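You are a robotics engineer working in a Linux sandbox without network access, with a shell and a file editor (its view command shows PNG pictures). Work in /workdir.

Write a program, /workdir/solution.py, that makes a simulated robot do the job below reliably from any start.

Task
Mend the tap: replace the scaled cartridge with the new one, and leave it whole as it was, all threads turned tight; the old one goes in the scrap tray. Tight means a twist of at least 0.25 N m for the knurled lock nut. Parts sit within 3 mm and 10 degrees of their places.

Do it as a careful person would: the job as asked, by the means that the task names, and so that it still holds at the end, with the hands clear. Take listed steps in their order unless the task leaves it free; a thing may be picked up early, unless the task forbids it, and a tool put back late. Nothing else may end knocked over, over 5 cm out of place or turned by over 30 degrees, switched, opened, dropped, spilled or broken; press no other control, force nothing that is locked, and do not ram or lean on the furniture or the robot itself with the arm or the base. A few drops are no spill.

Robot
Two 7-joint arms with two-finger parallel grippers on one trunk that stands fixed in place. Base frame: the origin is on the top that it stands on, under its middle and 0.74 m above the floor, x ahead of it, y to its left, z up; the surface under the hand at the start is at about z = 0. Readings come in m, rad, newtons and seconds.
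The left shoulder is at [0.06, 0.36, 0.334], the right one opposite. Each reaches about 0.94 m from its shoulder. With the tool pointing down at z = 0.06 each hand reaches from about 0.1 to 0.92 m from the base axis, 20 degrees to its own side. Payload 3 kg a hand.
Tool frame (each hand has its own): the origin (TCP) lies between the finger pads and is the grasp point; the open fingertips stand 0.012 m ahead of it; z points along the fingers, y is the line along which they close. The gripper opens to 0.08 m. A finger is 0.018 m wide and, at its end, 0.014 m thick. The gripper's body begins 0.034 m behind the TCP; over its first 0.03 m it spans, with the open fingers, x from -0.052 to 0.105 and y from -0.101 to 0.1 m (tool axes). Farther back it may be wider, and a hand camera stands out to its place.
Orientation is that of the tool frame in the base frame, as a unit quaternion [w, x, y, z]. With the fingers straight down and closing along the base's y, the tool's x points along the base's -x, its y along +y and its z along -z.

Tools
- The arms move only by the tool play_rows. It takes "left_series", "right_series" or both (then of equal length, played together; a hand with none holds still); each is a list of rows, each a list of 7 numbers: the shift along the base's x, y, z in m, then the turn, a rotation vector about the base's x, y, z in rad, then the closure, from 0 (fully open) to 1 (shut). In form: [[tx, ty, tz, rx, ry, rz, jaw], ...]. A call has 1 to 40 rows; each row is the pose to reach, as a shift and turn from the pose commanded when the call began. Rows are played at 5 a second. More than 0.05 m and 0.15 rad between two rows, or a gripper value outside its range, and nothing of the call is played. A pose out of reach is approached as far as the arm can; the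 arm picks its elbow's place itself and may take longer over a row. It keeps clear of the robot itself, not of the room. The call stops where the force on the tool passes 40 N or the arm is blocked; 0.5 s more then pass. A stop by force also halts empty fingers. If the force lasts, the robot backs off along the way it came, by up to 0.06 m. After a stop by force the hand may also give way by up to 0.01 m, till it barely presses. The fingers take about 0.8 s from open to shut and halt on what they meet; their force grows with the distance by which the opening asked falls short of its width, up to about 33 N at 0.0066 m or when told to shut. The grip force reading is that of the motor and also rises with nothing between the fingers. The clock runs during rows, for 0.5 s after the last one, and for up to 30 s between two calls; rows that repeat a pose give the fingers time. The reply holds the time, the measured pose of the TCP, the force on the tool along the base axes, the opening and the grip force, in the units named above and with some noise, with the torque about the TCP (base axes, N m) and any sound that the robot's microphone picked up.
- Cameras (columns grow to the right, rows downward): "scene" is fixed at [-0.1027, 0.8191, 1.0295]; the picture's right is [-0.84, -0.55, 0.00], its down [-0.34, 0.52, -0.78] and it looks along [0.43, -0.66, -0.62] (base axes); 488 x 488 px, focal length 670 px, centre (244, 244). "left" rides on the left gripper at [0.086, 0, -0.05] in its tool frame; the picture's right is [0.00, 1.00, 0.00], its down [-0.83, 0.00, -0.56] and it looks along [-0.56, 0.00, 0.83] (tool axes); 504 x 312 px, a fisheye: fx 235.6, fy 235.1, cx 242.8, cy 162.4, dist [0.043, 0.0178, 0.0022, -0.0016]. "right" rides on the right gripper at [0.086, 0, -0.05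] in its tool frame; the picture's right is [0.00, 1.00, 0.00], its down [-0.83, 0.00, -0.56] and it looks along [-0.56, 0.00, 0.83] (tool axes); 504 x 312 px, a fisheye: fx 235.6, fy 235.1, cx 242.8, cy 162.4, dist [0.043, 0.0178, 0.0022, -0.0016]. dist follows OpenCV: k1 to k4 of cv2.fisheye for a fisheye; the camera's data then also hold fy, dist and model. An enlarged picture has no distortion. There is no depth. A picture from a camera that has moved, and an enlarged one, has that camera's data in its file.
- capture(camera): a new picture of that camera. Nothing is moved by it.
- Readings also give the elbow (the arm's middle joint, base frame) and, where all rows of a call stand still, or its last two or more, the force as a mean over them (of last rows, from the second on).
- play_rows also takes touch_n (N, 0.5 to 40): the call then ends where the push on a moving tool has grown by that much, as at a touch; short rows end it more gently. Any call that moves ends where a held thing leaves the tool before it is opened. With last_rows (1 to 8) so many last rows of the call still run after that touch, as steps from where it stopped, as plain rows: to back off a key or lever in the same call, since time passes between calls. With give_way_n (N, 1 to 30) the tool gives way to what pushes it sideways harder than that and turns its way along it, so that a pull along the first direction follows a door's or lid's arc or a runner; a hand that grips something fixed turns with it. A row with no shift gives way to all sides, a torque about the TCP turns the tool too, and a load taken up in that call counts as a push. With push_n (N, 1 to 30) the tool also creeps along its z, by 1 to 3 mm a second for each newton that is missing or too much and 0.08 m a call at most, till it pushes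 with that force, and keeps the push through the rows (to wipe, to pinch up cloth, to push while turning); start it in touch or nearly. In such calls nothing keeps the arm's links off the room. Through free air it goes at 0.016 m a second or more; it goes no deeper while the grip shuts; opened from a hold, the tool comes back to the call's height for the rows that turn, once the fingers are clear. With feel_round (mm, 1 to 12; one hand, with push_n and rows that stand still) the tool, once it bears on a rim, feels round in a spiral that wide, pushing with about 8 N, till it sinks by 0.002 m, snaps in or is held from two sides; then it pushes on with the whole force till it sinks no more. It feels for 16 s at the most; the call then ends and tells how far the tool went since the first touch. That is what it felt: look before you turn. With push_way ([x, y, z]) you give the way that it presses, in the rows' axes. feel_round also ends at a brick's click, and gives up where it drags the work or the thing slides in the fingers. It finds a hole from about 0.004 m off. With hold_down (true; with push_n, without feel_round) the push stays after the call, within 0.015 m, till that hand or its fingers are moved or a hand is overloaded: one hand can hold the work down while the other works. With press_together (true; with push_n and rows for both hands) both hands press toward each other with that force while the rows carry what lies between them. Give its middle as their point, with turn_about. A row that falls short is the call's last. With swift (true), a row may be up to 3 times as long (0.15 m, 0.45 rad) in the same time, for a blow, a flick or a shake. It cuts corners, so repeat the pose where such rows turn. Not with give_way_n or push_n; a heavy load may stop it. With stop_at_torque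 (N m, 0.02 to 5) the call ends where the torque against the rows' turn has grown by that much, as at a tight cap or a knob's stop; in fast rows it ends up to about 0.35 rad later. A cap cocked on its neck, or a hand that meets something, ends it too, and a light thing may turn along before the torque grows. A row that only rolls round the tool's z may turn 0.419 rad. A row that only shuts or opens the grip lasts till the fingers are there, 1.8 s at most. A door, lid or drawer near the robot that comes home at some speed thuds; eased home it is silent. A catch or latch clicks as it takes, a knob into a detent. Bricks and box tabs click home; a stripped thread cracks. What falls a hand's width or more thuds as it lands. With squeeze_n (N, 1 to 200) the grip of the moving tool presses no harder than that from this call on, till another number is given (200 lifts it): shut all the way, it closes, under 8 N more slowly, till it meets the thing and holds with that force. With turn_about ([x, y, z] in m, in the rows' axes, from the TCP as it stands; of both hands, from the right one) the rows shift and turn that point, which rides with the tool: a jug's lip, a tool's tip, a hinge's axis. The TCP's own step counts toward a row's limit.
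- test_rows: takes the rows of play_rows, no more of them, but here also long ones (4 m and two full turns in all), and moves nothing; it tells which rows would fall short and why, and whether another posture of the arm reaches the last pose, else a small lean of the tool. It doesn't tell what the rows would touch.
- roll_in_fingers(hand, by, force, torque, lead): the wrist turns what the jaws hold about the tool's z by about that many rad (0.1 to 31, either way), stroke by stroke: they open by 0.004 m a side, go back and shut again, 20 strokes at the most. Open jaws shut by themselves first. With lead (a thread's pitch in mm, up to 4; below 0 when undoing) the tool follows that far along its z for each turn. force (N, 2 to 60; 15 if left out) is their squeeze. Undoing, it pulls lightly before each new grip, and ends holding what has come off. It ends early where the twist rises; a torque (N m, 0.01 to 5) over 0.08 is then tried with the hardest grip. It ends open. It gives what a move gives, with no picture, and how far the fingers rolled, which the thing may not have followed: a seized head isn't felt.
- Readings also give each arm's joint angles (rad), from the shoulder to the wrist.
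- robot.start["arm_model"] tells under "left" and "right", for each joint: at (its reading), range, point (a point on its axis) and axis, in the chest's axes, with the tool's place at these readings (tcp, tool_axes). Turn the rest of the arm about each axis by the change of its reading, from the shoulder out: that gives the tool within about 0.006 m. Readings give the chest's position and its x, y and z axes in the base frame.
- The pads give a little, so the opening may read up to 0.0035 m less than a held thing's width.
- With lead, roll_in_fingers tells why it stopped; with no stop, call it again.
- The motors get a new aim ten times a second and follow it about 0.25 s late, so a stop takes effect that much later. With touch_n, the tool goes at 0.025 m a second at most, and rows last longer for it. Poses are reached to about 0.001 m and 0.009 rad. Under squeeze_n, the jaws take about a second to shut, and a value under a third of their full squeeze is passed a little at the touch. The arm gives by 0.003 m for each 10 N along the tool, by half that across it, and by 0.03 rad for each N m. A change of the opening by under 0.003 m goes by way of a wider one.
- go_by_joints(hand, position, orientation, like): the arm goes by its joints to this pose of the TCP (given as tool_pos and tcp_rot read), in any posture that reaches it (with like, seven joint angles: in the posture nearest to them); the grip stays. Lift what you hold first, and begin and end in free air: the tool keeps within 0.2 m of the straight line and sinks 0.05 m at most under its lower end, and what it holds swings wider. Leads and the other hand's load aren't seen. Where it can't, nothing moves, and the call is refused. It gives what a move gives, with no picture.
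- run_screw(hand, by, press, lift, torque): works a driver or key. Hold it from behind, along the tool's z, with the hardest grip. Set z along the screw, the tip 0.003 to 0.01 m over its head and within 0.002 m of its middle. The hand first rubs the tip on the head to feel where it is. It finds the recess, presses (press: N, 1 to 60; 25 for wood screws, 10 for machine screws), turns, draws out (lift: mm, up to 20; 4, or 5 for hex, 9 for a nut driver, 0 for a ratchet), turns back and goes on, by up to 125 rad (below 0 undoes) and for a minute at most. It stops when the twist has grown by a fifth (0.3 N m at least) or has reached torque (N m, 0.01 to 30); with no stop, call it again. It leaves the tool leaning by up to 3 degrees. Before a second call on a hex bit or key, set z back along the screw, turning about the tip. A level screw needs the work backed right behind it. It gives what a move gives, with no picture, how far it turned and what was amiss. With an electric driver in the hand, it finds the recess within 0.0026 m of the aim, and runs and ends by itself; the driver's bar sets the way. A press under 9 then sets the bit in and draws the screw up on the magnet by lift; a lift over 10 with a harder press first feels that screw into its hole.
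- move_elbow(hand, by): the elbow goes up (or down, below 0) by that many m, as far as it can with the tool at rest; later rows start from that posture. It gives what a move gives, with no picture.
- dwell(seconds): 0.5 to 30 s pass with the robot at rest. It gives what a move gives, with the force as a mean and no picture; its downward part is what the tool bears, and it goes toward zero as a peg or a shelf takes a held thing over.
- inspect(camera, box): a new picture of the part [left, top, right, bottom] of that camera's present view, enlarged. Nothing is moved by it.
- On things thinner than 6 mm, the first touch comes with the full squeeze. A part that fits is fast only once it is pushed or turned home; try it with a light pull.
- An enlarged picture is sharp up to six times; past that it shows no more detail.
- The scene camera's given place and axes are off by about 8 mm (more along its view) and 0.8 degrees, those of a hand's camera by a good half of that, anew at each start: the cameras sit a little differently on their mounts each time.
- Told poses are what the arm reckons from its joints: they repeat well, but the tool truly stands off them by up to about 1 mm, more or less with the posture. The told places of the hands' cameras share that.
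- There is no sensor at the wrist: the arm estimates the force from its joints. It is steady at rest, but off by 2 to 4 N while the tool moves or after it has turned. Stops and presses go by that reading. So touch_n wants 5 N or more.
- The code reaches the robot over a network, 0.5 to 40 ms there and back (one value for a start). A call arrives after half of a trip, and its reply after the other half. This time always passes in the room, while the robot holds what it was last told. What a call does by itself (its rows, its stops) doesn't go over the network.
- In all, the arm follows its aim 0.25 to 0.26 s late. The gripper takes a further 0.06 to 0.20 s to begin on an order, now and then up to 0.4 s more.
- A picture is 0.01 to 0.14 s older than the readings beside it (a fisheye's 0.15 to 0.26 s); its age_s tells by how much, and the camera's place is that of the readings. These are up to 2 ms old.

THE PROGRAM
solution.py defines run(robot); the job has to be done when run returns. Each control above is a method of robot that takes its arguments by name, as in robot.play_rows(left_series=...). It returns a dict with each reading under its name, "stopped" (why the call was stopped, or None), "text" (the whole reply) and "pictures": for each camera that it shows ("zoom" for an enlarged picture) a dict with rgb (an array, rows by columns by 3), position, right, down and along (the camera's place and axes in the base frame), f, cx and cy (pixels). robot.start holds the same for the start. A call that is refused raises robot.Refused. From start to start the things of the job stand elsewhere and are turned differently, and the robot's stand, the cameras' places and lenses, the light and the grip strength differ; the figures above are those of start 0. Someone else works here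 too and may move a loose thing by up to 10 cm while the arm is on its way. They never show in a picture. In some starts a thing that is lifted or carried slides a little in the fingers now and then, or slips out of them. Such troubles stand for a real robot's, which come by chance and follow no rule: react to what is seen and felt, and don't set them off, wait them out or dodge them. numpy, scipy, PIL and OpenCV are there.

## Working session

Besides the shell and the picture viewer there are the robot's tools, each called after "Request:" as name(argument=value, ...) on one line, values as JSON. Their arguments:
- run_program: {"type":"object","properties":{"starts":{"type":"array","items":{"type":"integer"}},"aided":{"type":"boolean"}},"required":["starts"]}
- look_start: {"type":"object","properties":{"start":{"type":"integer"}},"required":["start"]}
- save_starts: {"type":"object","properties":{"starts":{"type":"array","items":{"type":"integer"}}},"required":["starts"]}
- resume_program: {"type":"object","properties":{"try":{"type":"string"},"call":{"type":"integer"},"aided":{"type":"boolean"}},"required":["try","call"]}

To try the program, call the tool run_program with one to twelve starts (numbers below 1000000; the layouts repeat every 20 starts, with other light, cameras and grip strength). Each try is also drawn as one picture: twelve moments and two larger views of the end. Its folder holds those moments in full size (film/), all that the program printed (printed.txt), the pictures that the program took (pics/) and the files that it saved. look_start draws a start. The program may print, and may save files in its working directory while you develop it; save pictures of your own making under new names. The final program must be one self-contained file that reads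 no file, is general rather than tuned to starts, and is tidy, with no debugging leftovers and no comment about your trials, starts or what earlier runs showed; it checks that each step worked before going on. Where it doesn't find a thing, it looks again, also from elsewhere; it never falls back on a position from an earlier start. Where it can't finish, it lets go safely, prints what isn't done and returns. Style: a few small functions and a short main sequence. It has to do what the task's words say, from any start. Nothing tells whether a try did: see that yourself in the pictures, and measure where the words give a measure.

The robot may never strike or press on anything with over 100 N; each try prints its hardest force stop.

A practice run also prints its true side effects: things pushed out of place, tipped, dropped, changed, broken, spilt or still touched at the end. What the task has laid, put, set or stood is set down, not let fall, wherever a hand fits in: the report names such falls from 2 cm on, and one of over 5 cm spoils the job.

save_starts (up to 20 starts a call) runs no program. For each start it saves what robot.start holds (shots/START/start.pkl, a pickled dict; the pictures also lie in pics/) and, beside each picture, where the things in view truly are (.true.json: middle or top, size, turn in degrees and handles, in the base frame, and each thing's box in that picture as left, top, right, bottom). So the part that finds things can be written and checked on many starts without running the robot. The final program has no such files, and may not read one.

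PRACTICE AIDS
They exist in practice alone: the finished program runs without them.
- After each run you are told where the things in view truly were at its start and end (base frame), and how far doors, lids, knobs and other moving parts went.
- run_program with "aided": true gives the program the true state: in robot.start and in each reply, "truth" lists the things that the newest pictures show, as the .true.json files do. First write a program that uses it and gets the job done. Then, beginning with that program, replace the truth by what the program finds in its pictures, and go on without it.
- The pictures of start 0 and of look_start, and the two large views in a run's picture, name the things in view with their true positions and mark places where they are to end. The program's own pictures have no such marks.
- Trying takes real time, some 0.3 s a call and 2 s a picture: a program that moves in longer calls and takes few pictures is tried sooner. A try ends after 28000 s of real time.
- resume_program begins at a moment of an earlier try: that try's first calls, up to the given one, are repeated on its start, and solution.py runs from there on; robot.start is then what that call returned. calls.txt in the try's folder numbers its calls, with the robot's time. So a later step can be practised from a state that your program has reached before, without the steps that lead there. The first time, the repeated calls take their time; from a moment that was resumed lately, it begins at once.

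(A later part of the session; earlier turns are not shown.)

```bash
cd /workdir && cat src/a_model.py src/b_vision.py
```

```text
"""Replace the cartridge of a basin tap: strip the tap, swap the cartridge, build the tap up again.

Poses are 4 x 4 matrices in the base frame, in metres. A thing's own frame has its origin under
its foot, z up its axis and -x toward its spout, handle or lug. Shapes are given in millimetres.
"""
from contextlib import suppress
from dataclasses import dataclass

import cv2
import numpy as np
from scipy import ndimage
from scipy.optimize import least_squares
from scipy.spatial import cKDTree
from scipy.spatial.transform import Rotation

MM = 0.001
X, Y, Z = np.eye(3)
inv, norm = np.linalg.inv, np.linalg.norm


class Failed(Exception):
    """A step did not work."""


# ---------------------------------------------------------------------------------- geometry

def frame(place=(0, 0, 0), yaw=0.0, pitch=0.0, roll=0.0):
    pose = np.eye(4)
    if yaw or pitch or roll:
        pose[:3, :3] = Rotation.from_euler('ZYX', [yaw, pitch, roll]).as_matrix()
    pose[:3, 3] = place
    return pose


def moved(pose, points):
    return np.asarray(points) @ pose[:3, :3].T + pose[:3, 3]


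def raised(pose, height):
    return frame(height * Z) @ pose


def backed(pose, distance):
    return pose @ frame(distance * Z)


def count_like(pose, others):
    return sum(norm((pose - other) * (1, 1, 1, 10)) < 0.4 for other in others)


def wrap(angle, period=2 * np.pi):
    return (angle + period / 2) % period - period / 2


def yaw_of(pose):
    return np.arctan2(pose[..., 1, 0], pose[..., 0, 0])


def tilt_of(pose):
    return np.arccos(np.clip(pose[..., 2, 2], -1, 1))


def grid(*axes):
    return np.stack(np.meshgrid(*axes, indexing='ij'), -1).reshape(-1, len(axes))


class Solid:
    """An upright body of one colour with a profile of (radius, height) from foot to top.

    It is round, or, if `longer` is given, a block whose half length exceeds its half width by that much.
    edges: points on its edges, each with its direction and the normals of the faces that meet there.
    """

    def __init__(self, colour, *profile, at=(0, 0), longer=None):
        self.colour, self.round = colour, longer is None
        profile, centre, extra = np.array(profile) * MM, np.r_[at, 0] * MM, (longer or 0) * MM * X
        self.radius = profile[:, 0].max()
        self.foot, self.top = centre + profile[profile[:, 0] == self.radius][[0, -1], 1:] * Z
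        self.axis = np.linspace(self.foot, self.top, 2 + min(12, int(norm(self.top - self.foot) / (2 * MM))))[1:-1]
        index = np.arange(32)
        turn = index * np.pi / 16 if self.round else index // 8 * np.pi / 2
        out = np.c_[np.cos(turn), np.sin(turn), 0 * turn]
        along = np.cross(Z, out)
        rim = out if self.round else out + along * (index[:, None] % 8 - 3.5) / 4
        faces = [dz * out - dr * Z for dr, dz in [(1, 0), *np.diff(profile, axis=0), (-1, 0)]]
        edges = [np.stack([centre + (r + extra) * rim + z * Z, along, *faces[i:i + 2]], 1)
                 for i, (r, z) in enumerate(profile)]
        edges += [[(p + (n + d) * (self.radius + extra), Z, n, d) for n, d in zip(out[::8], along[::8])]
                  for p in self.axis if not self.round]
        self.edges = np.float32(np.concatenate(edges).transpose(1, 2, 0)).copy()
        self.skin = np.vstack([self.edges[0].T, *(p + (self.radius + extra) * rim for p in self.axis[1::3])])

    def outline(self, eyes):
        """For each eye: edge points, their directions, and which of them face it. Points are columns here."""
        points, directions, *normals = self.edges
        yield points, directions, np.any([eyes @ normal > (points * normal).sum(0) for normal in normals], 0)
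        if self.round:
            x, y, _ = (eyes - self.foot).T
            ratio = self.radius / np.maximum(np.hypot(x, y), self.radius)
            turns = np.arctan2(y, x) + np.outer((-1, 1), np.arccos(ratio))
            flanks = self.radius * np.dstack([np.cos(turns), np.sin(turns), 0 * turns])[..., None] + self.axis.T
            yield np.float32(np.dstack(flanks)), np.float32(Z[:, None]), ratio[:, None] < 1

    def hides(self, points, eyes):
        """Whether this cylinder stands between these points (columns) and each eye."""
        x, y, z = np.moveaxis(points - np.float32(self.foot[:, None]), -2, 0)
        dx, dy, dz = np.moveaxis(eyes[..., None] - points + 1e-9, -2, 0)
        one, other = -z / dz, (float(self.top[2] - self.foot[2]) - z) / dz
        enter, leave = np.maximum(np.minimum(one, other), 0), np.maximum(one, other)
        nearest = np.clip(-(x * dx + y * dy) / (dx * dx + dy * dy), enter, leave)
        return (leave > 1e-3) & ((x + nearest * dx) ** 2 + (y + nearest * dy) ** 2 < (0.98 * self.radius) ** 2)


@dataclass
class Hold:
    """Where a part is gripped, in mm: how high on its axis, with the TCP how far back, and how wide it is there."""
    height: float
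    back: float
    width: float
    on: str = 'round'       # the fingers bear on something 'round', on two 'flats' or on the two 'ends'

    @property
    def opening(self):
        return min(self.width + 14, 80) * MM


@dataclass(eq=False)
class Thing:
    name: str
    solids: list
    holds: list = ()
    seat: float = 0.0       # height of its foot in the finished tap
    alike: int = 1          # at how many turns round its axis it looks the same (0: at all)
    pose: np.ndarray = None
    seen: bool = False      # whether it was seen at that pose

    def __post_init__(self):
        self.tried = []     # the hand's poses in which gripping it has failed
        self.skin = np.vstack([solid.skin for solid in self.solids])
        self.boxes = np.array([(solid.skin.min(0), solid.skin.max(0)) for solid in self.solids])
        self.box = np.array([self.skin.min(0), self.skin.max(0)])
        self.middle = self.box.mean(0)
        self.radius = norm(self.skin - self.middle, axis=1).max()

    def middles(self, poses):
        return poses[..., :3, :3] @ self.middle + poses[..., :3, 3]

    def flipped(self, pose):
        return pose @ frame(2 * self.middle * Z, roll=np.pi)

    @property
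    def place(self):
        return self.middles(self.pose)


def cartridge(name, body, neck, stem):
    solids = [Solid(body, (13.7, 0), (14.9, 1.2), (14.9, 31.7)),
              Solid(neck, (3, 16), (3, 30), at=(-16.3, 0), longer=-1.5),
              Solid(neck, (10, 32), (10, 53.7), (9, 54.8)),
              Solid(stem, (3.85, 55), (3.85, 72.6), longer=0)]
    holds = [Hold(65, 3.5, 7.5, 'flats'), Hold(47, 5, 20), Hold(69, 8, 7.5, 'flats'), Hold(8, 7, 29.5), Hold(36.3, 4, 72.4, 'ends')]
    return Thing(name, solids, holds, 0.066)


OLD = cartridge('scaled cartridge', 'brown', 'brown', 'brown')
NEW = cartridge('new cartridge', 'blue', 'grey', 'brass')
WASHER = Thing('thrust ring', [Solid('grey', (11.4, 0), (14.9, 0), (14.9, 7.7), (10.4, 8))],
               [Hold(4, 9.5, 29.2), Hold(4, 14, 7.8, 'ends')], 0.098, 0)
NUT = Thing('knurled lock nut', [Solid('brass', (19, 0), (21, 0), (22, 1), (22, 31.8), (21, 32.8), (10.9, 32.9))],
            [Hold(26, 5, 43.3), Hold(10, 5, 43.3), Hold(16.5, 21, 32.7, 'ends')], 0.077, 0)
RING = Thing('heat limit ring', [Solid('red', (11.4, 0), (15.4, 0), (15.4, 8.4), (10.4, 8.9))],
             [Hold(4.5, 9.2, 30.3), Hold(4.5, 14, 8.7, 'ends')], 0.110, 0)
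DOME = Thing('dome cover', [Solid('grey', (23, 0), (25.4, 0), (25.4, 43), (23.6, 48.8), (12.4, 51.4))],
             [Hold(33, 3, 50.6), Hold(14, 4, 50.6), Hold(25.5, 22, 51, 'ends')], 0.074, 0)
ADAPTER = Thing('stem adapter', [Solid('black', (5.5, 0), (7.35, 0), (7.35, 21.4), (4.3, 21.8), longer=0)],
                [Hold(14, 5, 14.4, 'flats'), Hold(14, 8, 14.4, 'flats'), Hold(11, 7, 21.6, 'ends')], 0.121, 4)
LEVER = Thing('tap lever', [Solid('grey', (20, 0), (20, 22.4), (18, 24.4)), Solid('grey', (8.3, 0), longer=0),
                            Solid('grey', (8.7, 18.5), (8.7, 22), at=(-45.5, 0), longer=17.8),
                            Solid('red', (2.3, 24.6), at=(-8, 5)), Solid('blue', (2.3, 24.6), at=(-8, -5))],
              [Hold(11, 3.5, 39.8), Hold(6, 5, 39.8), Hold(12.2, 17, 24.2, 'ends')], 0.1284)
TRAY = Thing('scrap tray', [Solid('red', (49, 0), (50, 29.5), (47.5, 29.5), longer=15)], alike=2)
TAP = Thing('tap', [Solid('blue', (7, 12), at=(96, -21), longer=2), Solid('red', (7, 12), at=(96, 21), longer=2),
                    Solid('grey', (45, 0), (45, 16), longer=-5), Solid('grey', (25.4, 16), (25.4, 74)),
                    *(Solid('grey', (10, 4), at=(0, y), longer=1) for y in (-54, 54)),
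                    *(Solid(None, (7, 14), at=(66, y), longer=18) for y in (-15, 15)),
                    Solid(None, (18, 88)), Solid(None, (10, 52), at=(-65, 0), longer=30), Solid(None, (9, 33), at=(-95, 0))])
SPOUT = moved(frame((-0.025, 0, 0.047), 0, -1.46), Solid(None, *((11.3, z) for z in range(0, 81, 5))).skin)
TAP.skin = np.vstack([TAP.skin, SPOUT])
ROOM = Thing('robot and clutter',
             [Solid(None, (52, 0), (52, 60), at=(15, 0)), Solid(None, (27, 85), (27, 107), longer=46),
              *(Solid(None, (18, z), (18, z + 150)) for z in (107, 257, 407)),
              *(Solid(None, (r, z), (r, z + 240), at=(60, y)) for r, z in ((100, 0), (140, 250)) for y in (-360, 360))],
             pose=frame())
STACK = [WASHER, NUT, RING, DOME, ADAPTER, LEVER]       # what sits on the cartridge, from the bottom up
REVERSIBLE = [WASHER, RING, ADAPTER, TRAY]              # what has the same edges either way up
PARTS = [OLD, NEW, *STACK]
THINGS = [ROOM, TAP, TRAY, *PARTS]
DOTS = np.array([[-9, 5, 152.6], [-9, -5, 152.6]]) * MM  # the lever's red and blue dot, in the tap's frame
TRAY_FLOOR = 4 * MM
THREAD_PITCH, THREAD_TURNS = 1.5 * MM, 3


# ------------------------------------------------------------------------------------ vision

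BINS = 12
SLIDE = (1, 1, 0, 0, 0, 1)      # which of x, y, z and the turns about them a fit may change
UPRIGHT = (1, 1, 1, 0, 0, 1)
ANYHOW = (1, 1, 1, 1, 1, 1)
STANDING = Rotation.from_euler('Z', grid(range(0, 360, 5)), degrees=True).as_matrix()
FALLEN = Rotation.from_euler('ZYZ', grid(range(0, 360, 10), (90, 90, 180), range(0, 360, 45)), degrees=True).as_matrix()
random = np.random.default_rng(0)
TUMBLED = Rotation.random(3000, random).as_matrix()


class View:
    """A picture with its camera's pose, its colour masks and its edges, sorted by direction."""

    def __init__(self, picture, pose, white, distance):
        self.pose, self.f, self.scale = pose, float(picture['f']), picture['f'] / distance
        self.centre = np.array([picture['cx'], picture['cy']]) - 0.5
        self.rgb = cv2.GaussianBlur(np.float32(picture['rgb'] / white), (0, 0), np.clip(self.scale * 0.3 * MM, 0.7, 1.5))
        r, g, b = (self.rgb + 0.02).transpose(2, 0, 1)
        grey = (r < 1.25 * b) & (b < 1.25 * r)
        self.masks = dict(red=(r > 1.4 * g) & (r * b > g * g), brass=(g > 1.3 * b) & (r > g), blue=b > 1.3 * r,
                          brown=(r > 1.2 * b) & (r < 1.6 * g), grey=grey, black=grey & (g < 1))
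        dx, dy = (cv2.Sobel(1000 * np.log(self.rgb + 0.3), -1, *order) for order in ((1, 0), (0, 1)))
        slope = dx + 1j * dy
        slope = np.take_along_axis(slope, abs(slope).argmax(2)[..., None], 2)
        noise = np.percentile(abs(slope), 30) + 2
        ridge = cv2.Canny(np.int16(dx), np.int16(dy), 2.5 * noise, 5 * noise, L2gradient=True) > 0
        strength = abs(slope[ridge]) / (abs(slope[ridge]) + 5 * noise)
        off = wrap(np.angle(1j * slope[ridge]) - np.arange(BINS) * np.pi / BINS, np.pi)
        self.edges, self.maps = np.zeros((*ridge.shape, BINS), np.uint8), {}
        self.edges[ridge] = 100 * strength * np.clip(1.4 - abs(off) / 0.35, 0, 1)

    def pixels(self, points):
        seen = moved(inv(self.pose), points)
        return self.centre + self.f * seen[..., :2] / seen[..., 2:]

    def rub_out(self, thing):
        """Remove the edges that the blocks of this thing account for."""
        for solid in (solid for solid in thing.solids if not solid.round):
            points, directions = solid.edges[:2].transpose(0, 2, 1)
            half = directions * np.ptp(points, axis=0) / 14
            for ends in self.pixels(moved(thing.pose, np.stack([points - half, points + half], 1))):
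                off = wrap(np.arctan2(*(ends[1] - ends[0])[::-1]) - np.arange(BINS) * np.pi / BINS, np.pi)
                stroke = cv2.line(np.zeros(self.rgb.shape[:2]), *ends.astype(int), 1, int(3 * MM * self.scale) + 1)
                self.edges[stroke > 0] *= abs(off) > 0.6

    def edges_on(self, colour):
        return self.edges * cv2.dilate(np.uint8(self.masks[colour]), np.ones((7, 7)))[..., None]

    def evidence(self, colour, tolerance, points, directions):
        """How strong (up to 1) an edge runs this way near each point on something of this colour, less what chance gives."""
        size = 2 * round(tolerance * self.scale / 2) + 1
        stride = 1 + size // 5
        if (colour, size) not in self.maps:
            near = cv2.dilate(self.edges_on(colour), np.ones((max(size, 3),) * 2), borderType=cv2.BORDER_REPLICATE)
            near = np.int8((cv2.blur(near, (size + 2,) * 2) - cv2.blur(near, (8 * size + 1,) * 2) // 2)[::stride, ::stride])
            near[[0, -1]] = near[:, [0, -1]] = 0
            self.maps[colour, size] = near
        pixels = [(float(centre) + self.f * point) / stride for centre, point in zip(self.centre, points)]
        return at_pixels(self.maps[colour, size], *pixels, np.int16(directions * (BINS / np.pi) + BINS + 0.5) % BINS) / 100


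def at_pixels(image, columns, rows, *rest):
    rows, columns = (np.clip(index + 0.5, 0, size - 1).astype(int) for index, size in zip((rows, columns), image.shape))
    return image[rows, columns, *rest]


def match(thing, poses, views, tolerance):
    """For each pose: the mean strength of the pictures' edges along the thing's visible edges."""
    if len(poses) > 200:
        return np.concatenate([match(thing, some, views, tolerance) for some in np.array_split(poses, 2)])
    total, count = np.zeros(len(poses)), np.full(len(poses), 10.0 * len(views))
    for view in views:
        turn, shift = np.dsplit(np.float32(inv(view.pose)[:3] @ poses), [3])
        eyes = -(turn * shift).sum(1)
        for solid in (solid for solid in thing.solids if solid.colour):
            for points, directions, visible in solid.outline(eyes):
                for other in thing.solids:
                    if other is not solid and other.round and len(other.axis):
                        visible = visible & ~other.hides(points, eyes)
                (x, y, z), (dx, dy, dz) = (turn @ points + shift).swapaxes(0, 1), (turn @ directions).swapaxes(0, 1)
                dx, dy = dx - x / z * dz, dy - y / z * dz
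                weight = visible * np.minimum(1, 2 * np.sqrt(dx * dx + dy * dy))
                total += np.vecdot(weight, view.evidence(solid.colour, tolerance, (x / z, y / z), np.arctan2(dy, dx)))
                count += weight.sum(1)
    return total / count


def fit(thing, guesses, views, free, tolerance=4 * MM):
    """Climb from the best guesses, in ever smaller random steps, to the pose that matches best; with its score."""
    poses, finest = np.reshape(guesses, (-1, 4, 4)), max(0.25 * MM, 1 / views[0].scale)
    if not len(poses):
        return frame(), 0.0
    scores = match(thing, poses, views, tolerance)
    poses = np.resize(poses[np.argsort(-scores)], (min(40, max(8, len(poses))), 4, 4))
    for step, keep in zip(np.geomspace(tolerance, finest / 3, 16), np.geomspace(len(poses), 2, 16)):
        jolts = random.normal(0, step / 2, (len(poses), 10 * sum(free), 6)) * free
        jolts[:, 0] = 0
        tries = poses.repeat(jolts.shape[1], 0)
        shifts, turns = jolts.reshape(-1, 2, 3).transpose(1, 0, 2)
        if not thing.alike:
            turns = turns - tries[:, :3, 2] * np.vecdot(turns, tries[:, :3, 2])[:, None]
        middles = thing.middles(tries)
        tries[:, :3, :3] = Rotation.from_rotvec(turns * 1.5 / thing.radius).as_matrix() @ tries[:, :3, :3]
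        tries[:, :3, 3] = middles + shifts - tries[:, :3, :3] @ thing.middle
        level = finest * 2 ** np.ceil(np.log2(max(step / finest, 1)) - 0.3)
        scores = match(thing, tries, views, level).reshape(len(poses), -1)
        best = tries.reshape(len(poses), -1, 4, 4)[np.arange(len(poses)), scores.argmax(1)]
        poses = best[np.argsort(-scores.max(1))[:round(keep)]]
    return poses[0], scores.max()


def guesses(thing, views, centre, span, turns, supports=None):
    """Poses with these turns that put the thing's first solid where the views show edges of its colour.

    They rest on the table or, if points of other things are given as supports, on or against those.
    """
    solid, anchor, size = thing.solids[0], thing.boxes[0].mean(0), norm(np.ptp(thing.boxes[0], axis=0))
    across = np.arange(-span, span, 4 * MM)
    heights = anchor[2:] if supports is None else np.arange(0.008, 0.18, 5 * MM)
    places = grid(centre[0] + across, centre[1] + across, heights)
    chance = np.ones(len(places))
    for view in views:
        window = int(size * view.scale)
        edges = cv2.blur(np.float32(view.edges_on(solid.colour).max(2) > 50), (window, window)) * window / 2
        edges[[0, -1]] = edges[:, [0, -1]] = 0
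        chance *= np.clip(at_pixels(edges, *view.pixels(places).T), 1e-3, 1) ** 3
    places = places[random.choice(len(places), 200000, p=chance / chance.sum())]
    which = random.integers(len(turns), size=len(places))
    depth = -(turns[:, 2] @ (thing.skin - anchor).T).min(1)[which]
    if supports is None:
        places[:, 2] = depth
    else:
        borne = (places[:, 2] > depth - 3 * MM) & (cKDTree(supports).query(places, distance_upper_bound=size)[0] < size / 2)
        places, which = places[borne], which[borne]
    poses = np.tile(np.eye(4), (min(len(places), 12000), 1, 1))
    poses[:, :3, :3] = turns[which[:len(poses)]]
    poses[:, :3, 3] = places[:len(poses)] - poses[:, :3, :3] @ anchor
    return poses


def find_dots(view, expected):
    """Pixels of the lever's red and blue dot, which may be pale with glare."""
    red, blue = view.pixels(expected)
    r, g, b = view.rgb.transpose(2, 0, 1)
    radius, tints, offsets = 2.6 * MM * view.scale, (r - g, b - r), np.outer((0.5, -0.5), red - blue)
    spots = [cv2.GaussianBlur(ndimage.white_tophat(tint, int(2.5 * radius)), (0, 0), radius / 2) for tint in tints]
    pairs = np.min([ndimage.shift(spot, -offset[::-1], order=0) for spot, offset in zip(spots, offsets)], 0)
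    pixels = grid(*map(np.arange, r.shape))[:, ::-1]
    near = norm(pixels - (red + blue) / 2, axis=1) < 0.025 * view.scale
    dots = pixels[np.argmax(pairs.ravel() * near)] + offsets
    for dot, tint in 2 * list(zip(dots, map(np.ravel, tints))):
        away = norm(pixels - dot, axis=1) / radius
        inside, around = np.median(tint[away < 0.4]), np.median(tint[(away > 1.3) & (away < 1.7)])
        share = np.clip(((tint - around) / (inside - around + 1e-9) - 0.3) / 0.4, 1e-9, 1)
        dot[:] = np.average(pixels, 0, share * (away < 1.6))
    return dots


def find_clutter(views):
    """Points on the large things at the back of the table, and on all that was not seen to be bare.

    Right behind the tap they are taken to slope away, as the leaflet does; elsewhere to stand steep.
    """
    xs, ys, zs = np.arange(0, 0.95, 0.01), np.arange(-0.7, 0.7, 0.01), np.arange(0, 0.28, 0.018)
    cells = grid(xs, ys, [0]).reshape(len(xs), len(ys), 3)
    covered = np.ones(cells.shape[:2], bool)
    for view in views:
        r, g, b = cv2.blur(view.rgb, (5, 5)).transpose(2, 0, 1)
        smooth = ~ndimage.binary_dilation(view.edges.max(2) > 52, iterations=3)
        regions, _ = ndimage.label(smooth & (r < 1.05 * b) & (b < 1.15 * r) & (g > 0.5))
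        regions[[0, -1]] = regions[:, [0, -1]] = 0
        covered &= at_pixels(regions, *view.pixels(cells).T).T != np.bincount(regions[regions > 0]).argmax()
    large = ndimage.binary_dilation(ndimage.grey_opening(covered, 17), iterations=5, mask=covered) & (xs[:, None] > 0.25)
    layers = ndimage.maximum_filter(large.cumsum(0), (1, 9)) + len(zs) * (norm(cells - TAP.place, axis=2) > 0.31)
    filled = np.arange(len(zs)) < (large * layers)[..., None]
    return grid(xs, ys, zs)[np.ravel(filled & ~ndimage.binary_erosion(filled))]
```

```bash
cd /workdir && cat src/c_hand.py src/d_plan.py
```

```text
# -------------------------------------------------------------------------------------- hand

# A hand's pose is that of its TCP, unturned when the fingers point down and the camera is toward -x.
TOOL = frame(pitch=np.pi)
CAMERA = frame((-0.086, 0, 0.05), np.pi / 2, 0, np.pi - 0.5973)
STRAIGHT_DOWN = 0.6             # the pitch at which the camera looks straight down
SWING = 2.6                     # how far the wrist turns to either side of its middle
SHUT, OPEN = 0.0, 0.08
BODY = MM * np.array([[(-22, -101, 34), (22, 101, 105)], [(-106, -15, 48), (-22, 15, 90)],
                      [(22, -18, 47), (52, 18, 82)], [(-50, -50, 105), (50, 50, 260)]])
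FINGER = MM * np.array([[(-9, 0, -12), (9, 16, 10)], [(-11, 0, 10), (11, 28, 34)]])


class Hand:
    def __init__(self, robot, side):
        self.robot, self.side, self.reply, self.at_rest = robot, side, robot.start, None
        self.sign = 1 if side == 'left' else -1
        self.shoulder = np.array([0.06, 0.36 * self.sign])
        self.lens = robot.start['pictures'][side]
        self.camera, self.white, self.opening = CAMERA, None, OPEN
        self.load = self.hold = self.grasp = None   # what it holds, where, and its pose in that part's frame

    def read(self, name):
        return np.array(self.reply[f'{self.side}_{name}'])

    @property
    def pose(self):
        tool = frame(self.read('tool_pos'))
        tool[:3, :3] = Rotation.from_quat(self.read('tcp_rot'), scalar_first=True).as_matrix()
        return tool @ TOOL

    def reach(self, place):
        return norm(place[..., :2] - self.shoulder, axis=-1)

    def stretch(self, poses):
        """How far the wrist is from the shoulder."""
        flange = poses[..., :3, 3] + 0.207 * poses[..., :3, 2] - (*self.shoulder, 0.334)
        return np.hypot(np.vecdot(flange, poses[..., :3, 2]), norm(np.cross(flange, poses[..., :3, 2]), axis=-1) - 0.088)

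    def bearing(self, pose):
        return np.arctan2(pose[..., 1, 3] - self.shoulder[1], pose[..., 0, 3] - self.shoulder[0])

    def middle_yaw(self, pose):
        """The yaw at which the wrist stands in the middle of its range."""
        return self.bearing(pose) - self.sign * np.pi / 4

    def coordinates(self, pose):
        yaw, pitch, roll = Rotation.from_matrix(pose[:3, :3]).as_euler('ZYX')
        middle = self.middle_yaw(pose)
        return np.array([self.reach(pose[:3, 3]), self.bearing(pose), pose[2, 3], middle + wrap(yaw - middle), pitch, roll])

    def path(self, poses, step, turn):
        """Closely spaced poses that lead through these, in arcs round the shoulder."""
        points = [self.coordinates(poses[0])]
        for goal in map(self.coordinates, poses[1:]):
            way = goal - points[-1]
            way[1] *= max(goal[0], points[-1][0])
            count = int(max(norm(way[:3]) / step, abs(way[3:]).sum() / turn))
            points += list(np.linspace(points[-1], goal, count + 2)[1:])
        return [frame((*self.shoulder + reach * np.array([np.cos(bearing), np.sin(bearing)]), z), *angles)
                for reach, bearing, z, *angles in points]

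    def rows(self, path):
        rows = [np.zeros(7)]
        for pose in path[1:]:
            turn = Rotation.from_matrix(pose[:3, :3] @ path[0][:3, :3].T).as_rotvec()
            other_way = turn * (1 - 2 * np.pi / max(norm(turn), 1e-9))
            turn = other_way if norm(turn - rows[-1][3:6]) > np.pi else turn
            rows.append(np.r_[(pose - path[0])[:3, 3], turn, 1 - self.opening / OPEN])
        return {f'{self.side}_series': np.array(rows[1:]).tolist()}

    def play(self, path, **options):
        """Whether the whole path was played."""
        for first in range(0, len(path) - 1, 40):
            self.reply = self.robot.play_rows(**self.rows(path[first:first + 41]), **options)
            if self.reply['stopped']:
                return False
        return True

    def go(self, *goals, step=0.04, turn=0.13, **options):
        return self.play(self.path([self.pose, *goals], step, turn), **options)

    def can_reach(self, goals):
        return 'short' not in self.robot.test_rows(**self.rows(self.path([self.pose, *goals], 0.5, 1.0)))['text']

    def go_exactly(self, goal):
        for _ in range(3):
            if norm((goal - self.pose)[:3, 3]) > 0.25 * MM:
                self.go(goal, step=0.01)
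        if norm((goal - self.pose)[:3, 3]) > 2.5 * MM:
            raise Failed('the hand did not get to its place')

    def grip(self, opening):
        self.opening = min(opening, OPEN)
        self.play([self.pose] * 2)

    def spans(self, hold):
        return abs(self.read('width') - hold.width * MM) < 2 * MM

    def rest(self):
        if self.reply is not self.at_rest:
            self.reply = self.at_rest = self.robot.dwell(seconds=0.5)

    def look(self, point, radius):
        """An enlarged view of what lies within radius of the point, once the arm has settled."""
        self.rest()
        pose, lens = self.pose @ self.camera, self.lens
        seen = moved(inv(pose), point)
        matrix = np.array([[lens['f'], 0, lens['cx']], [0, lens['fy'], lens['cy']], [0, 0, 1]])
        pixel = cv2.fisheye.distortPoints(seen[None, None, :2] / seen[2], matrix, np.array(lens['dist'])).ravel()
        size = np.array(lens['rgb'].shape[1::-1])
        half = int(np.clip(lens['f'] * np.arctan(radius / norm(seen)), size[0] / 12, size[1] / 2))
        pixel = np.clip(pixel, half, size - half).astype(int)
        picture = self.robot.inspect(camera=self.side, box=np.r_[pixel - half, pixel + half].tolist())['pictures']['zoom']
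        if self.white is None:
            self.white = np.median(picture['rgb'], (0, 1))
        return View(picture, pose, self.white, seen[2])


# ---------------------------------------------------------------------------------- planning

LOW = 0.16          # a height at which a hand and its load clear the loose parts, wherever they are
HIGH = 0.42         # a height at which they clear everything on the table


def obstacles(ignored=None):
    return np.vstack([moved(thing.pose, thing.skin) for thing in THINGS if thing is not ignored])


def hand_boxes(*openings):
    """Boxes round the hand, with the fingers anywhere between these openings."""
    finger = FINGER + np.outer((min(openings), max(openings)), Y / 2)
    return np.vstack([BODY, finger, finger * (1, -1, 1)])


def gaps(boxes, points):
    """How far each point is from the boxes, each of which is given by two opposite corners."""
    return (abs(points[..., None, :] - boxes.mean(1)) - np.ptp(boxes, axis=1) / 2).max(-1).min(-1)


def gap(boxes, pose, points):
    """How far, up to 15 mm, the nearest point is from the boxes at this pose."""
    columns = inv(pose)[:3, :3] @ points.T + inv(pose)[:3, 3:]
    low, high = boxes.min((0, 1))[:, None] - 15 * MM, boxes.max((0, 1))[:, None] + 15 * MM
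    return gaps(boxes, columns.T[((low < columns) & (columns < high)).all(0)]).min(initial=15 * MM)


def headroom(boxes, poses):
    """How high above the table the boxes are at these poses."""
    up = poses[..., 2, :3]
    return poses[..., 2, 3] + (up @ boxes.mean(1).T - abs(up) @ np.ptp(boxes, axis=1).T / 2).min(-1)


def intrusion(hand, pose, points):
    """How far the table and these points reach into a margin round the hand and its load."""
    bodies = [(hand_boxes(hand.opening), pose)]
    if hand.load:
        bodies.append((hand.load.box[None], pose @ inv(hand.grasp)))
    return max(0, 12 * MM - min(min(gap(boxes, at, points), headroom(boxes, at)) for boxes, at in bodies))


def routes(hand, goal):
    """Ways up and across to above the goal, from low to high: turning on the way, or else only half way along."""
    ends = hand.pose, goal
    lowest = min(LOW, max(pose[2, 3] for pose in ends))
    for height in [*np.arange(lowest, HIGH, 0.02), HIGH]:
        corners = [raised(pose, max(height - pose[2, 3], 0)) for pose in ends]
        yield corners
        half = (corners[1] - corners[0])[:3, 3] / 2
        if hand.reach(corners[0][:3, 3] + half) > 0.33:
            yield corners[0], frame(half) @ corners[0], frame(-half) @ corners[1], corners[1]


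def travel(hand, goal):
    """Go to the goal by the first clear route, or else by the least obstructed one."""
    points, best, least = obstacles(hand.load), None, np.inf
    for route in routes(hand, goal):
        cost = norm([intrusion(hand, pose, points) for pose in hand.path(route, 0.02, 0.2)], 4)
        if cost < least:
            best, least = route, cost - 1 * MM
        if least < 0:
            break
    if not hand.go(*best, goal, step=0.025 if hand.load else 0.04):
        raise Failed(hand.reply['stopped'])


def grasps(part):
    """The ways to hold the part as it lies, each as a cost, a hold and the hand's pose in the part's frame."""
    for rank, hold in enumerate(part.holds):
        boxes, spins = hand_boxes((hold.width + 4) * MM), range(0, 360, 90 if hold.on == 'flats' else 15)
        turns = grid(spins, [0], (-90, 90)) if hold.on == 'ends' else grid(spins, range(-180, 180, 10), [0])
        for centre in (frame(hold.height * MM * Z, *turn) for turn in np.radians(turns)):
            lean = tilt_of(part.pose @ centre)
            for aside in (-7, -4, 0, 4, 7) if lean < 1.1 else ():
                grasp = centre @ frame((aside * MM, 0, hold.back * MM))
                if gap(boxes, grasp, part.skin) > 1 * MM:
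                    cost = rank + lean + aside ** 2 / 32 + 0.1 * abs(grasp[0, 1]) * bool(part.alike)
                    yield cost + count_like(part.pose @ grasp, part.tried) / 2, hold, grasp


def strain(hand, boxes, poses):
    """How awkward these poses are: infinitely so where the arm's joints or the table don't allow them."""
    possible = (abs(wrap(yaw_of(poses) - hand.middle_yaw(poses))) < SWING) & (abs(hand.stretch(poses) - 0.445) < 0.25)
    possible &= (tilt_of(poses) < 1.3) & (headroom(boxes, poses) > 1 * MM)
    return np.where(possible, tilt_of(poses) ** 2 + 0.03 * abs(yaw_of(poses)), np.inf)


def cramp(boxes, pose, points):
    """A cost for how near the boxes get to the points as they come into this pose, from above or from behind."""
    room = np.inf
    for up, back in MM * np.array([(0, 0), (8, 0), (20, 0), (40, 0), (0, 20), (0, 50), (40, 50)]):
        room = min(room, gap(boxes, raised(backed(pose, back), up), points))
        if room < 0:
            return np.inf
    return np.interp(room / MM, (0, 3, 8), (2, 0.15, 0))


def ranked(hand, part, targets, ways):
    """These ways to hold the part, the most promising first, each with its cost for each of the targets.

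    Targets are preferred that are upright (else with their top toward the robot), low, and like the first.
    """
    dislike = (4 + 0.3 * targets[:, 0, 2]) * tilt_of(targets) ** 2 + 50 * part.middles(targets)[:, 2]
    dislike += 0.06 * norm(targets - targets[0], axis=(1, 2))
    dislike -= dislike.min()  #dbg
    options = []
    for cost, hold, grasp in ways:
        boxes = hand_boxes(hold.width * MM, hold.opening)
        cost += strain(hand, boxes, part.pose @ grasp)
        if cost < np.inf:
            options.append((cost + dislike + strain(hand, boxes, targets @ grasp), boxes, hold, grasp))
    return sorted(options, key=lambda option: option[0].min())


def plan(hand, part, targets, ways):
    """The least awkward way to hold the part, and target to take it to, that leaves the hand room at both ends."""
    def allowed(*goals):
        if len(refused) > 30 or count_like(goals[-1], refused):
            return False
        if not (possible := hand.can_reach(goals)):
            refused.append(goals[-1])
        return possible

    points, refused, best, least = obstacles(part), [], None, np.inf
    for costs, boxes, hold, grasp in ranked(hand, part, np.array(targets), ways):
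        if costs.min() >= least:
            break
        start = part.pose @ grasp
        costs += cramp(boxes, start, points)
        way_in = raised(backed(start, 0.05), 0.05), start
        for index in (index for index in costs.argsort()[:24] if costs[index] < least):
            end = targets[index] @ grasp
            cost = costs[index] + cramp(boxes, end, points)
            if cost < least and allowed(*way_in) and allowed(*way_in, raised(start, 0.1), raised(end, 0.1), end):
                best, least = (hold, grasp, targets[index]), cost - 0.03
                plan.info = min(gap(boxes, p, points) for p in (start, end)), cost  #dbg
    return best


def turned(pose, count=12):
    """The pose as it is, and then turned farther and farther round its own axis."""
    return [pose @ frame(yaw=turn) for turn in sorted(wrap(np.arange(count) * 2 * np.pi / count), key=abs)]


def distance_across(points, places):
    return cKDTree(points[:, :2]).query(places[..., :2])[0]


def free_spot(hand, part):
    """A spot of the table that is near the tap, easy to reach and leaves the hand room."""
    spots = grid(np.arange(0.14, 0.51, 0.02), np.arange(-0.44, 0.45, 0.02), [0])
    points = np.vstack([obstacles(part), moved(TRAY.pose, OLD.skin)])
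    room = distance_across(points, spots) - norm(part.skin[:, :2], axis=1).max()
    stretch = abs(hand.reach(spots) - 0.53)
    lacks = (0.07 if is_upright(part) else 0.12) - room, 0.1 - distance_across(ROOM.skin, spots), 2 * (stretch - 0.19)
    cost = 400 * (np.maximum(lacks, 0) ** 2).sum(0) + stretch + norm(spots - TAP.pose[:3, 3], axis=1)
    for spot in spots[cost.argsort()]:
        if gap(BODY, frame(spot + 0.012 * Z), points) > 0.012:
            return spot
    raise Failed('there is no room on the table')


def parking_places(hand, part):
    """Upright poses at a free spot; for a fallen part also those from which it drops upright, and lying ones."""
    poses = turned(frame(free_spot(hand, part), yaw_of(part.pose)))
    if not is_upright(part):
        rights_itself = 0.65 * np.arctan2(part.solids[0].radius, part.middle[2])
        tips = [tip for tilt in (rights_itself, 1.57, 1.75, np.pi) for tip in turned(frame(pitch=tilt), 24)]
        poses += [pose @ raised(tip, -moved(tip, part.skin)[:, 2].min()) for pose in poses for tip in tips]
    return poses


def tray_places(hand):
    spots = moved(TRAY.pose, grid(np.arange(-30, 31, 5) * MM, np.arange(-20, 21, 5) * MM, [TRAY_FLOOR]))
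    merit = np.minimum(distance_across(obstacles(OLD), spots), 0.035) - 0.1 * norm(spots - TRAY.place, axis=1)
    merit += np.minimum(hand.reach(spots), 0.32) + np.minimum(distance_across(ROOM.skin, spots), 0.07)
    return turned(frame(spots[merit.argmax()]))


def seat_of(part):
    return raised(TAP.pose, part.seat)


def seats(part):
    """The ways in which the part may rest on the tap: the nut also sits loose on its thread."""
    rises = [0, THREAD_TURNS * THREAD_PITCH] if part is NUT else [0]
    return [pose for rise in rises for pose in turned(raised(seat_of(part), rise), part.alike or 1)]


def is_on_tap(part):
    return norm((part.pose - TAP.pose)[:2, 3]) < 0.02 and part.place[2] > 0.07


def is_upright(part):
    return tilt_of(part.pose) < 0.2
```

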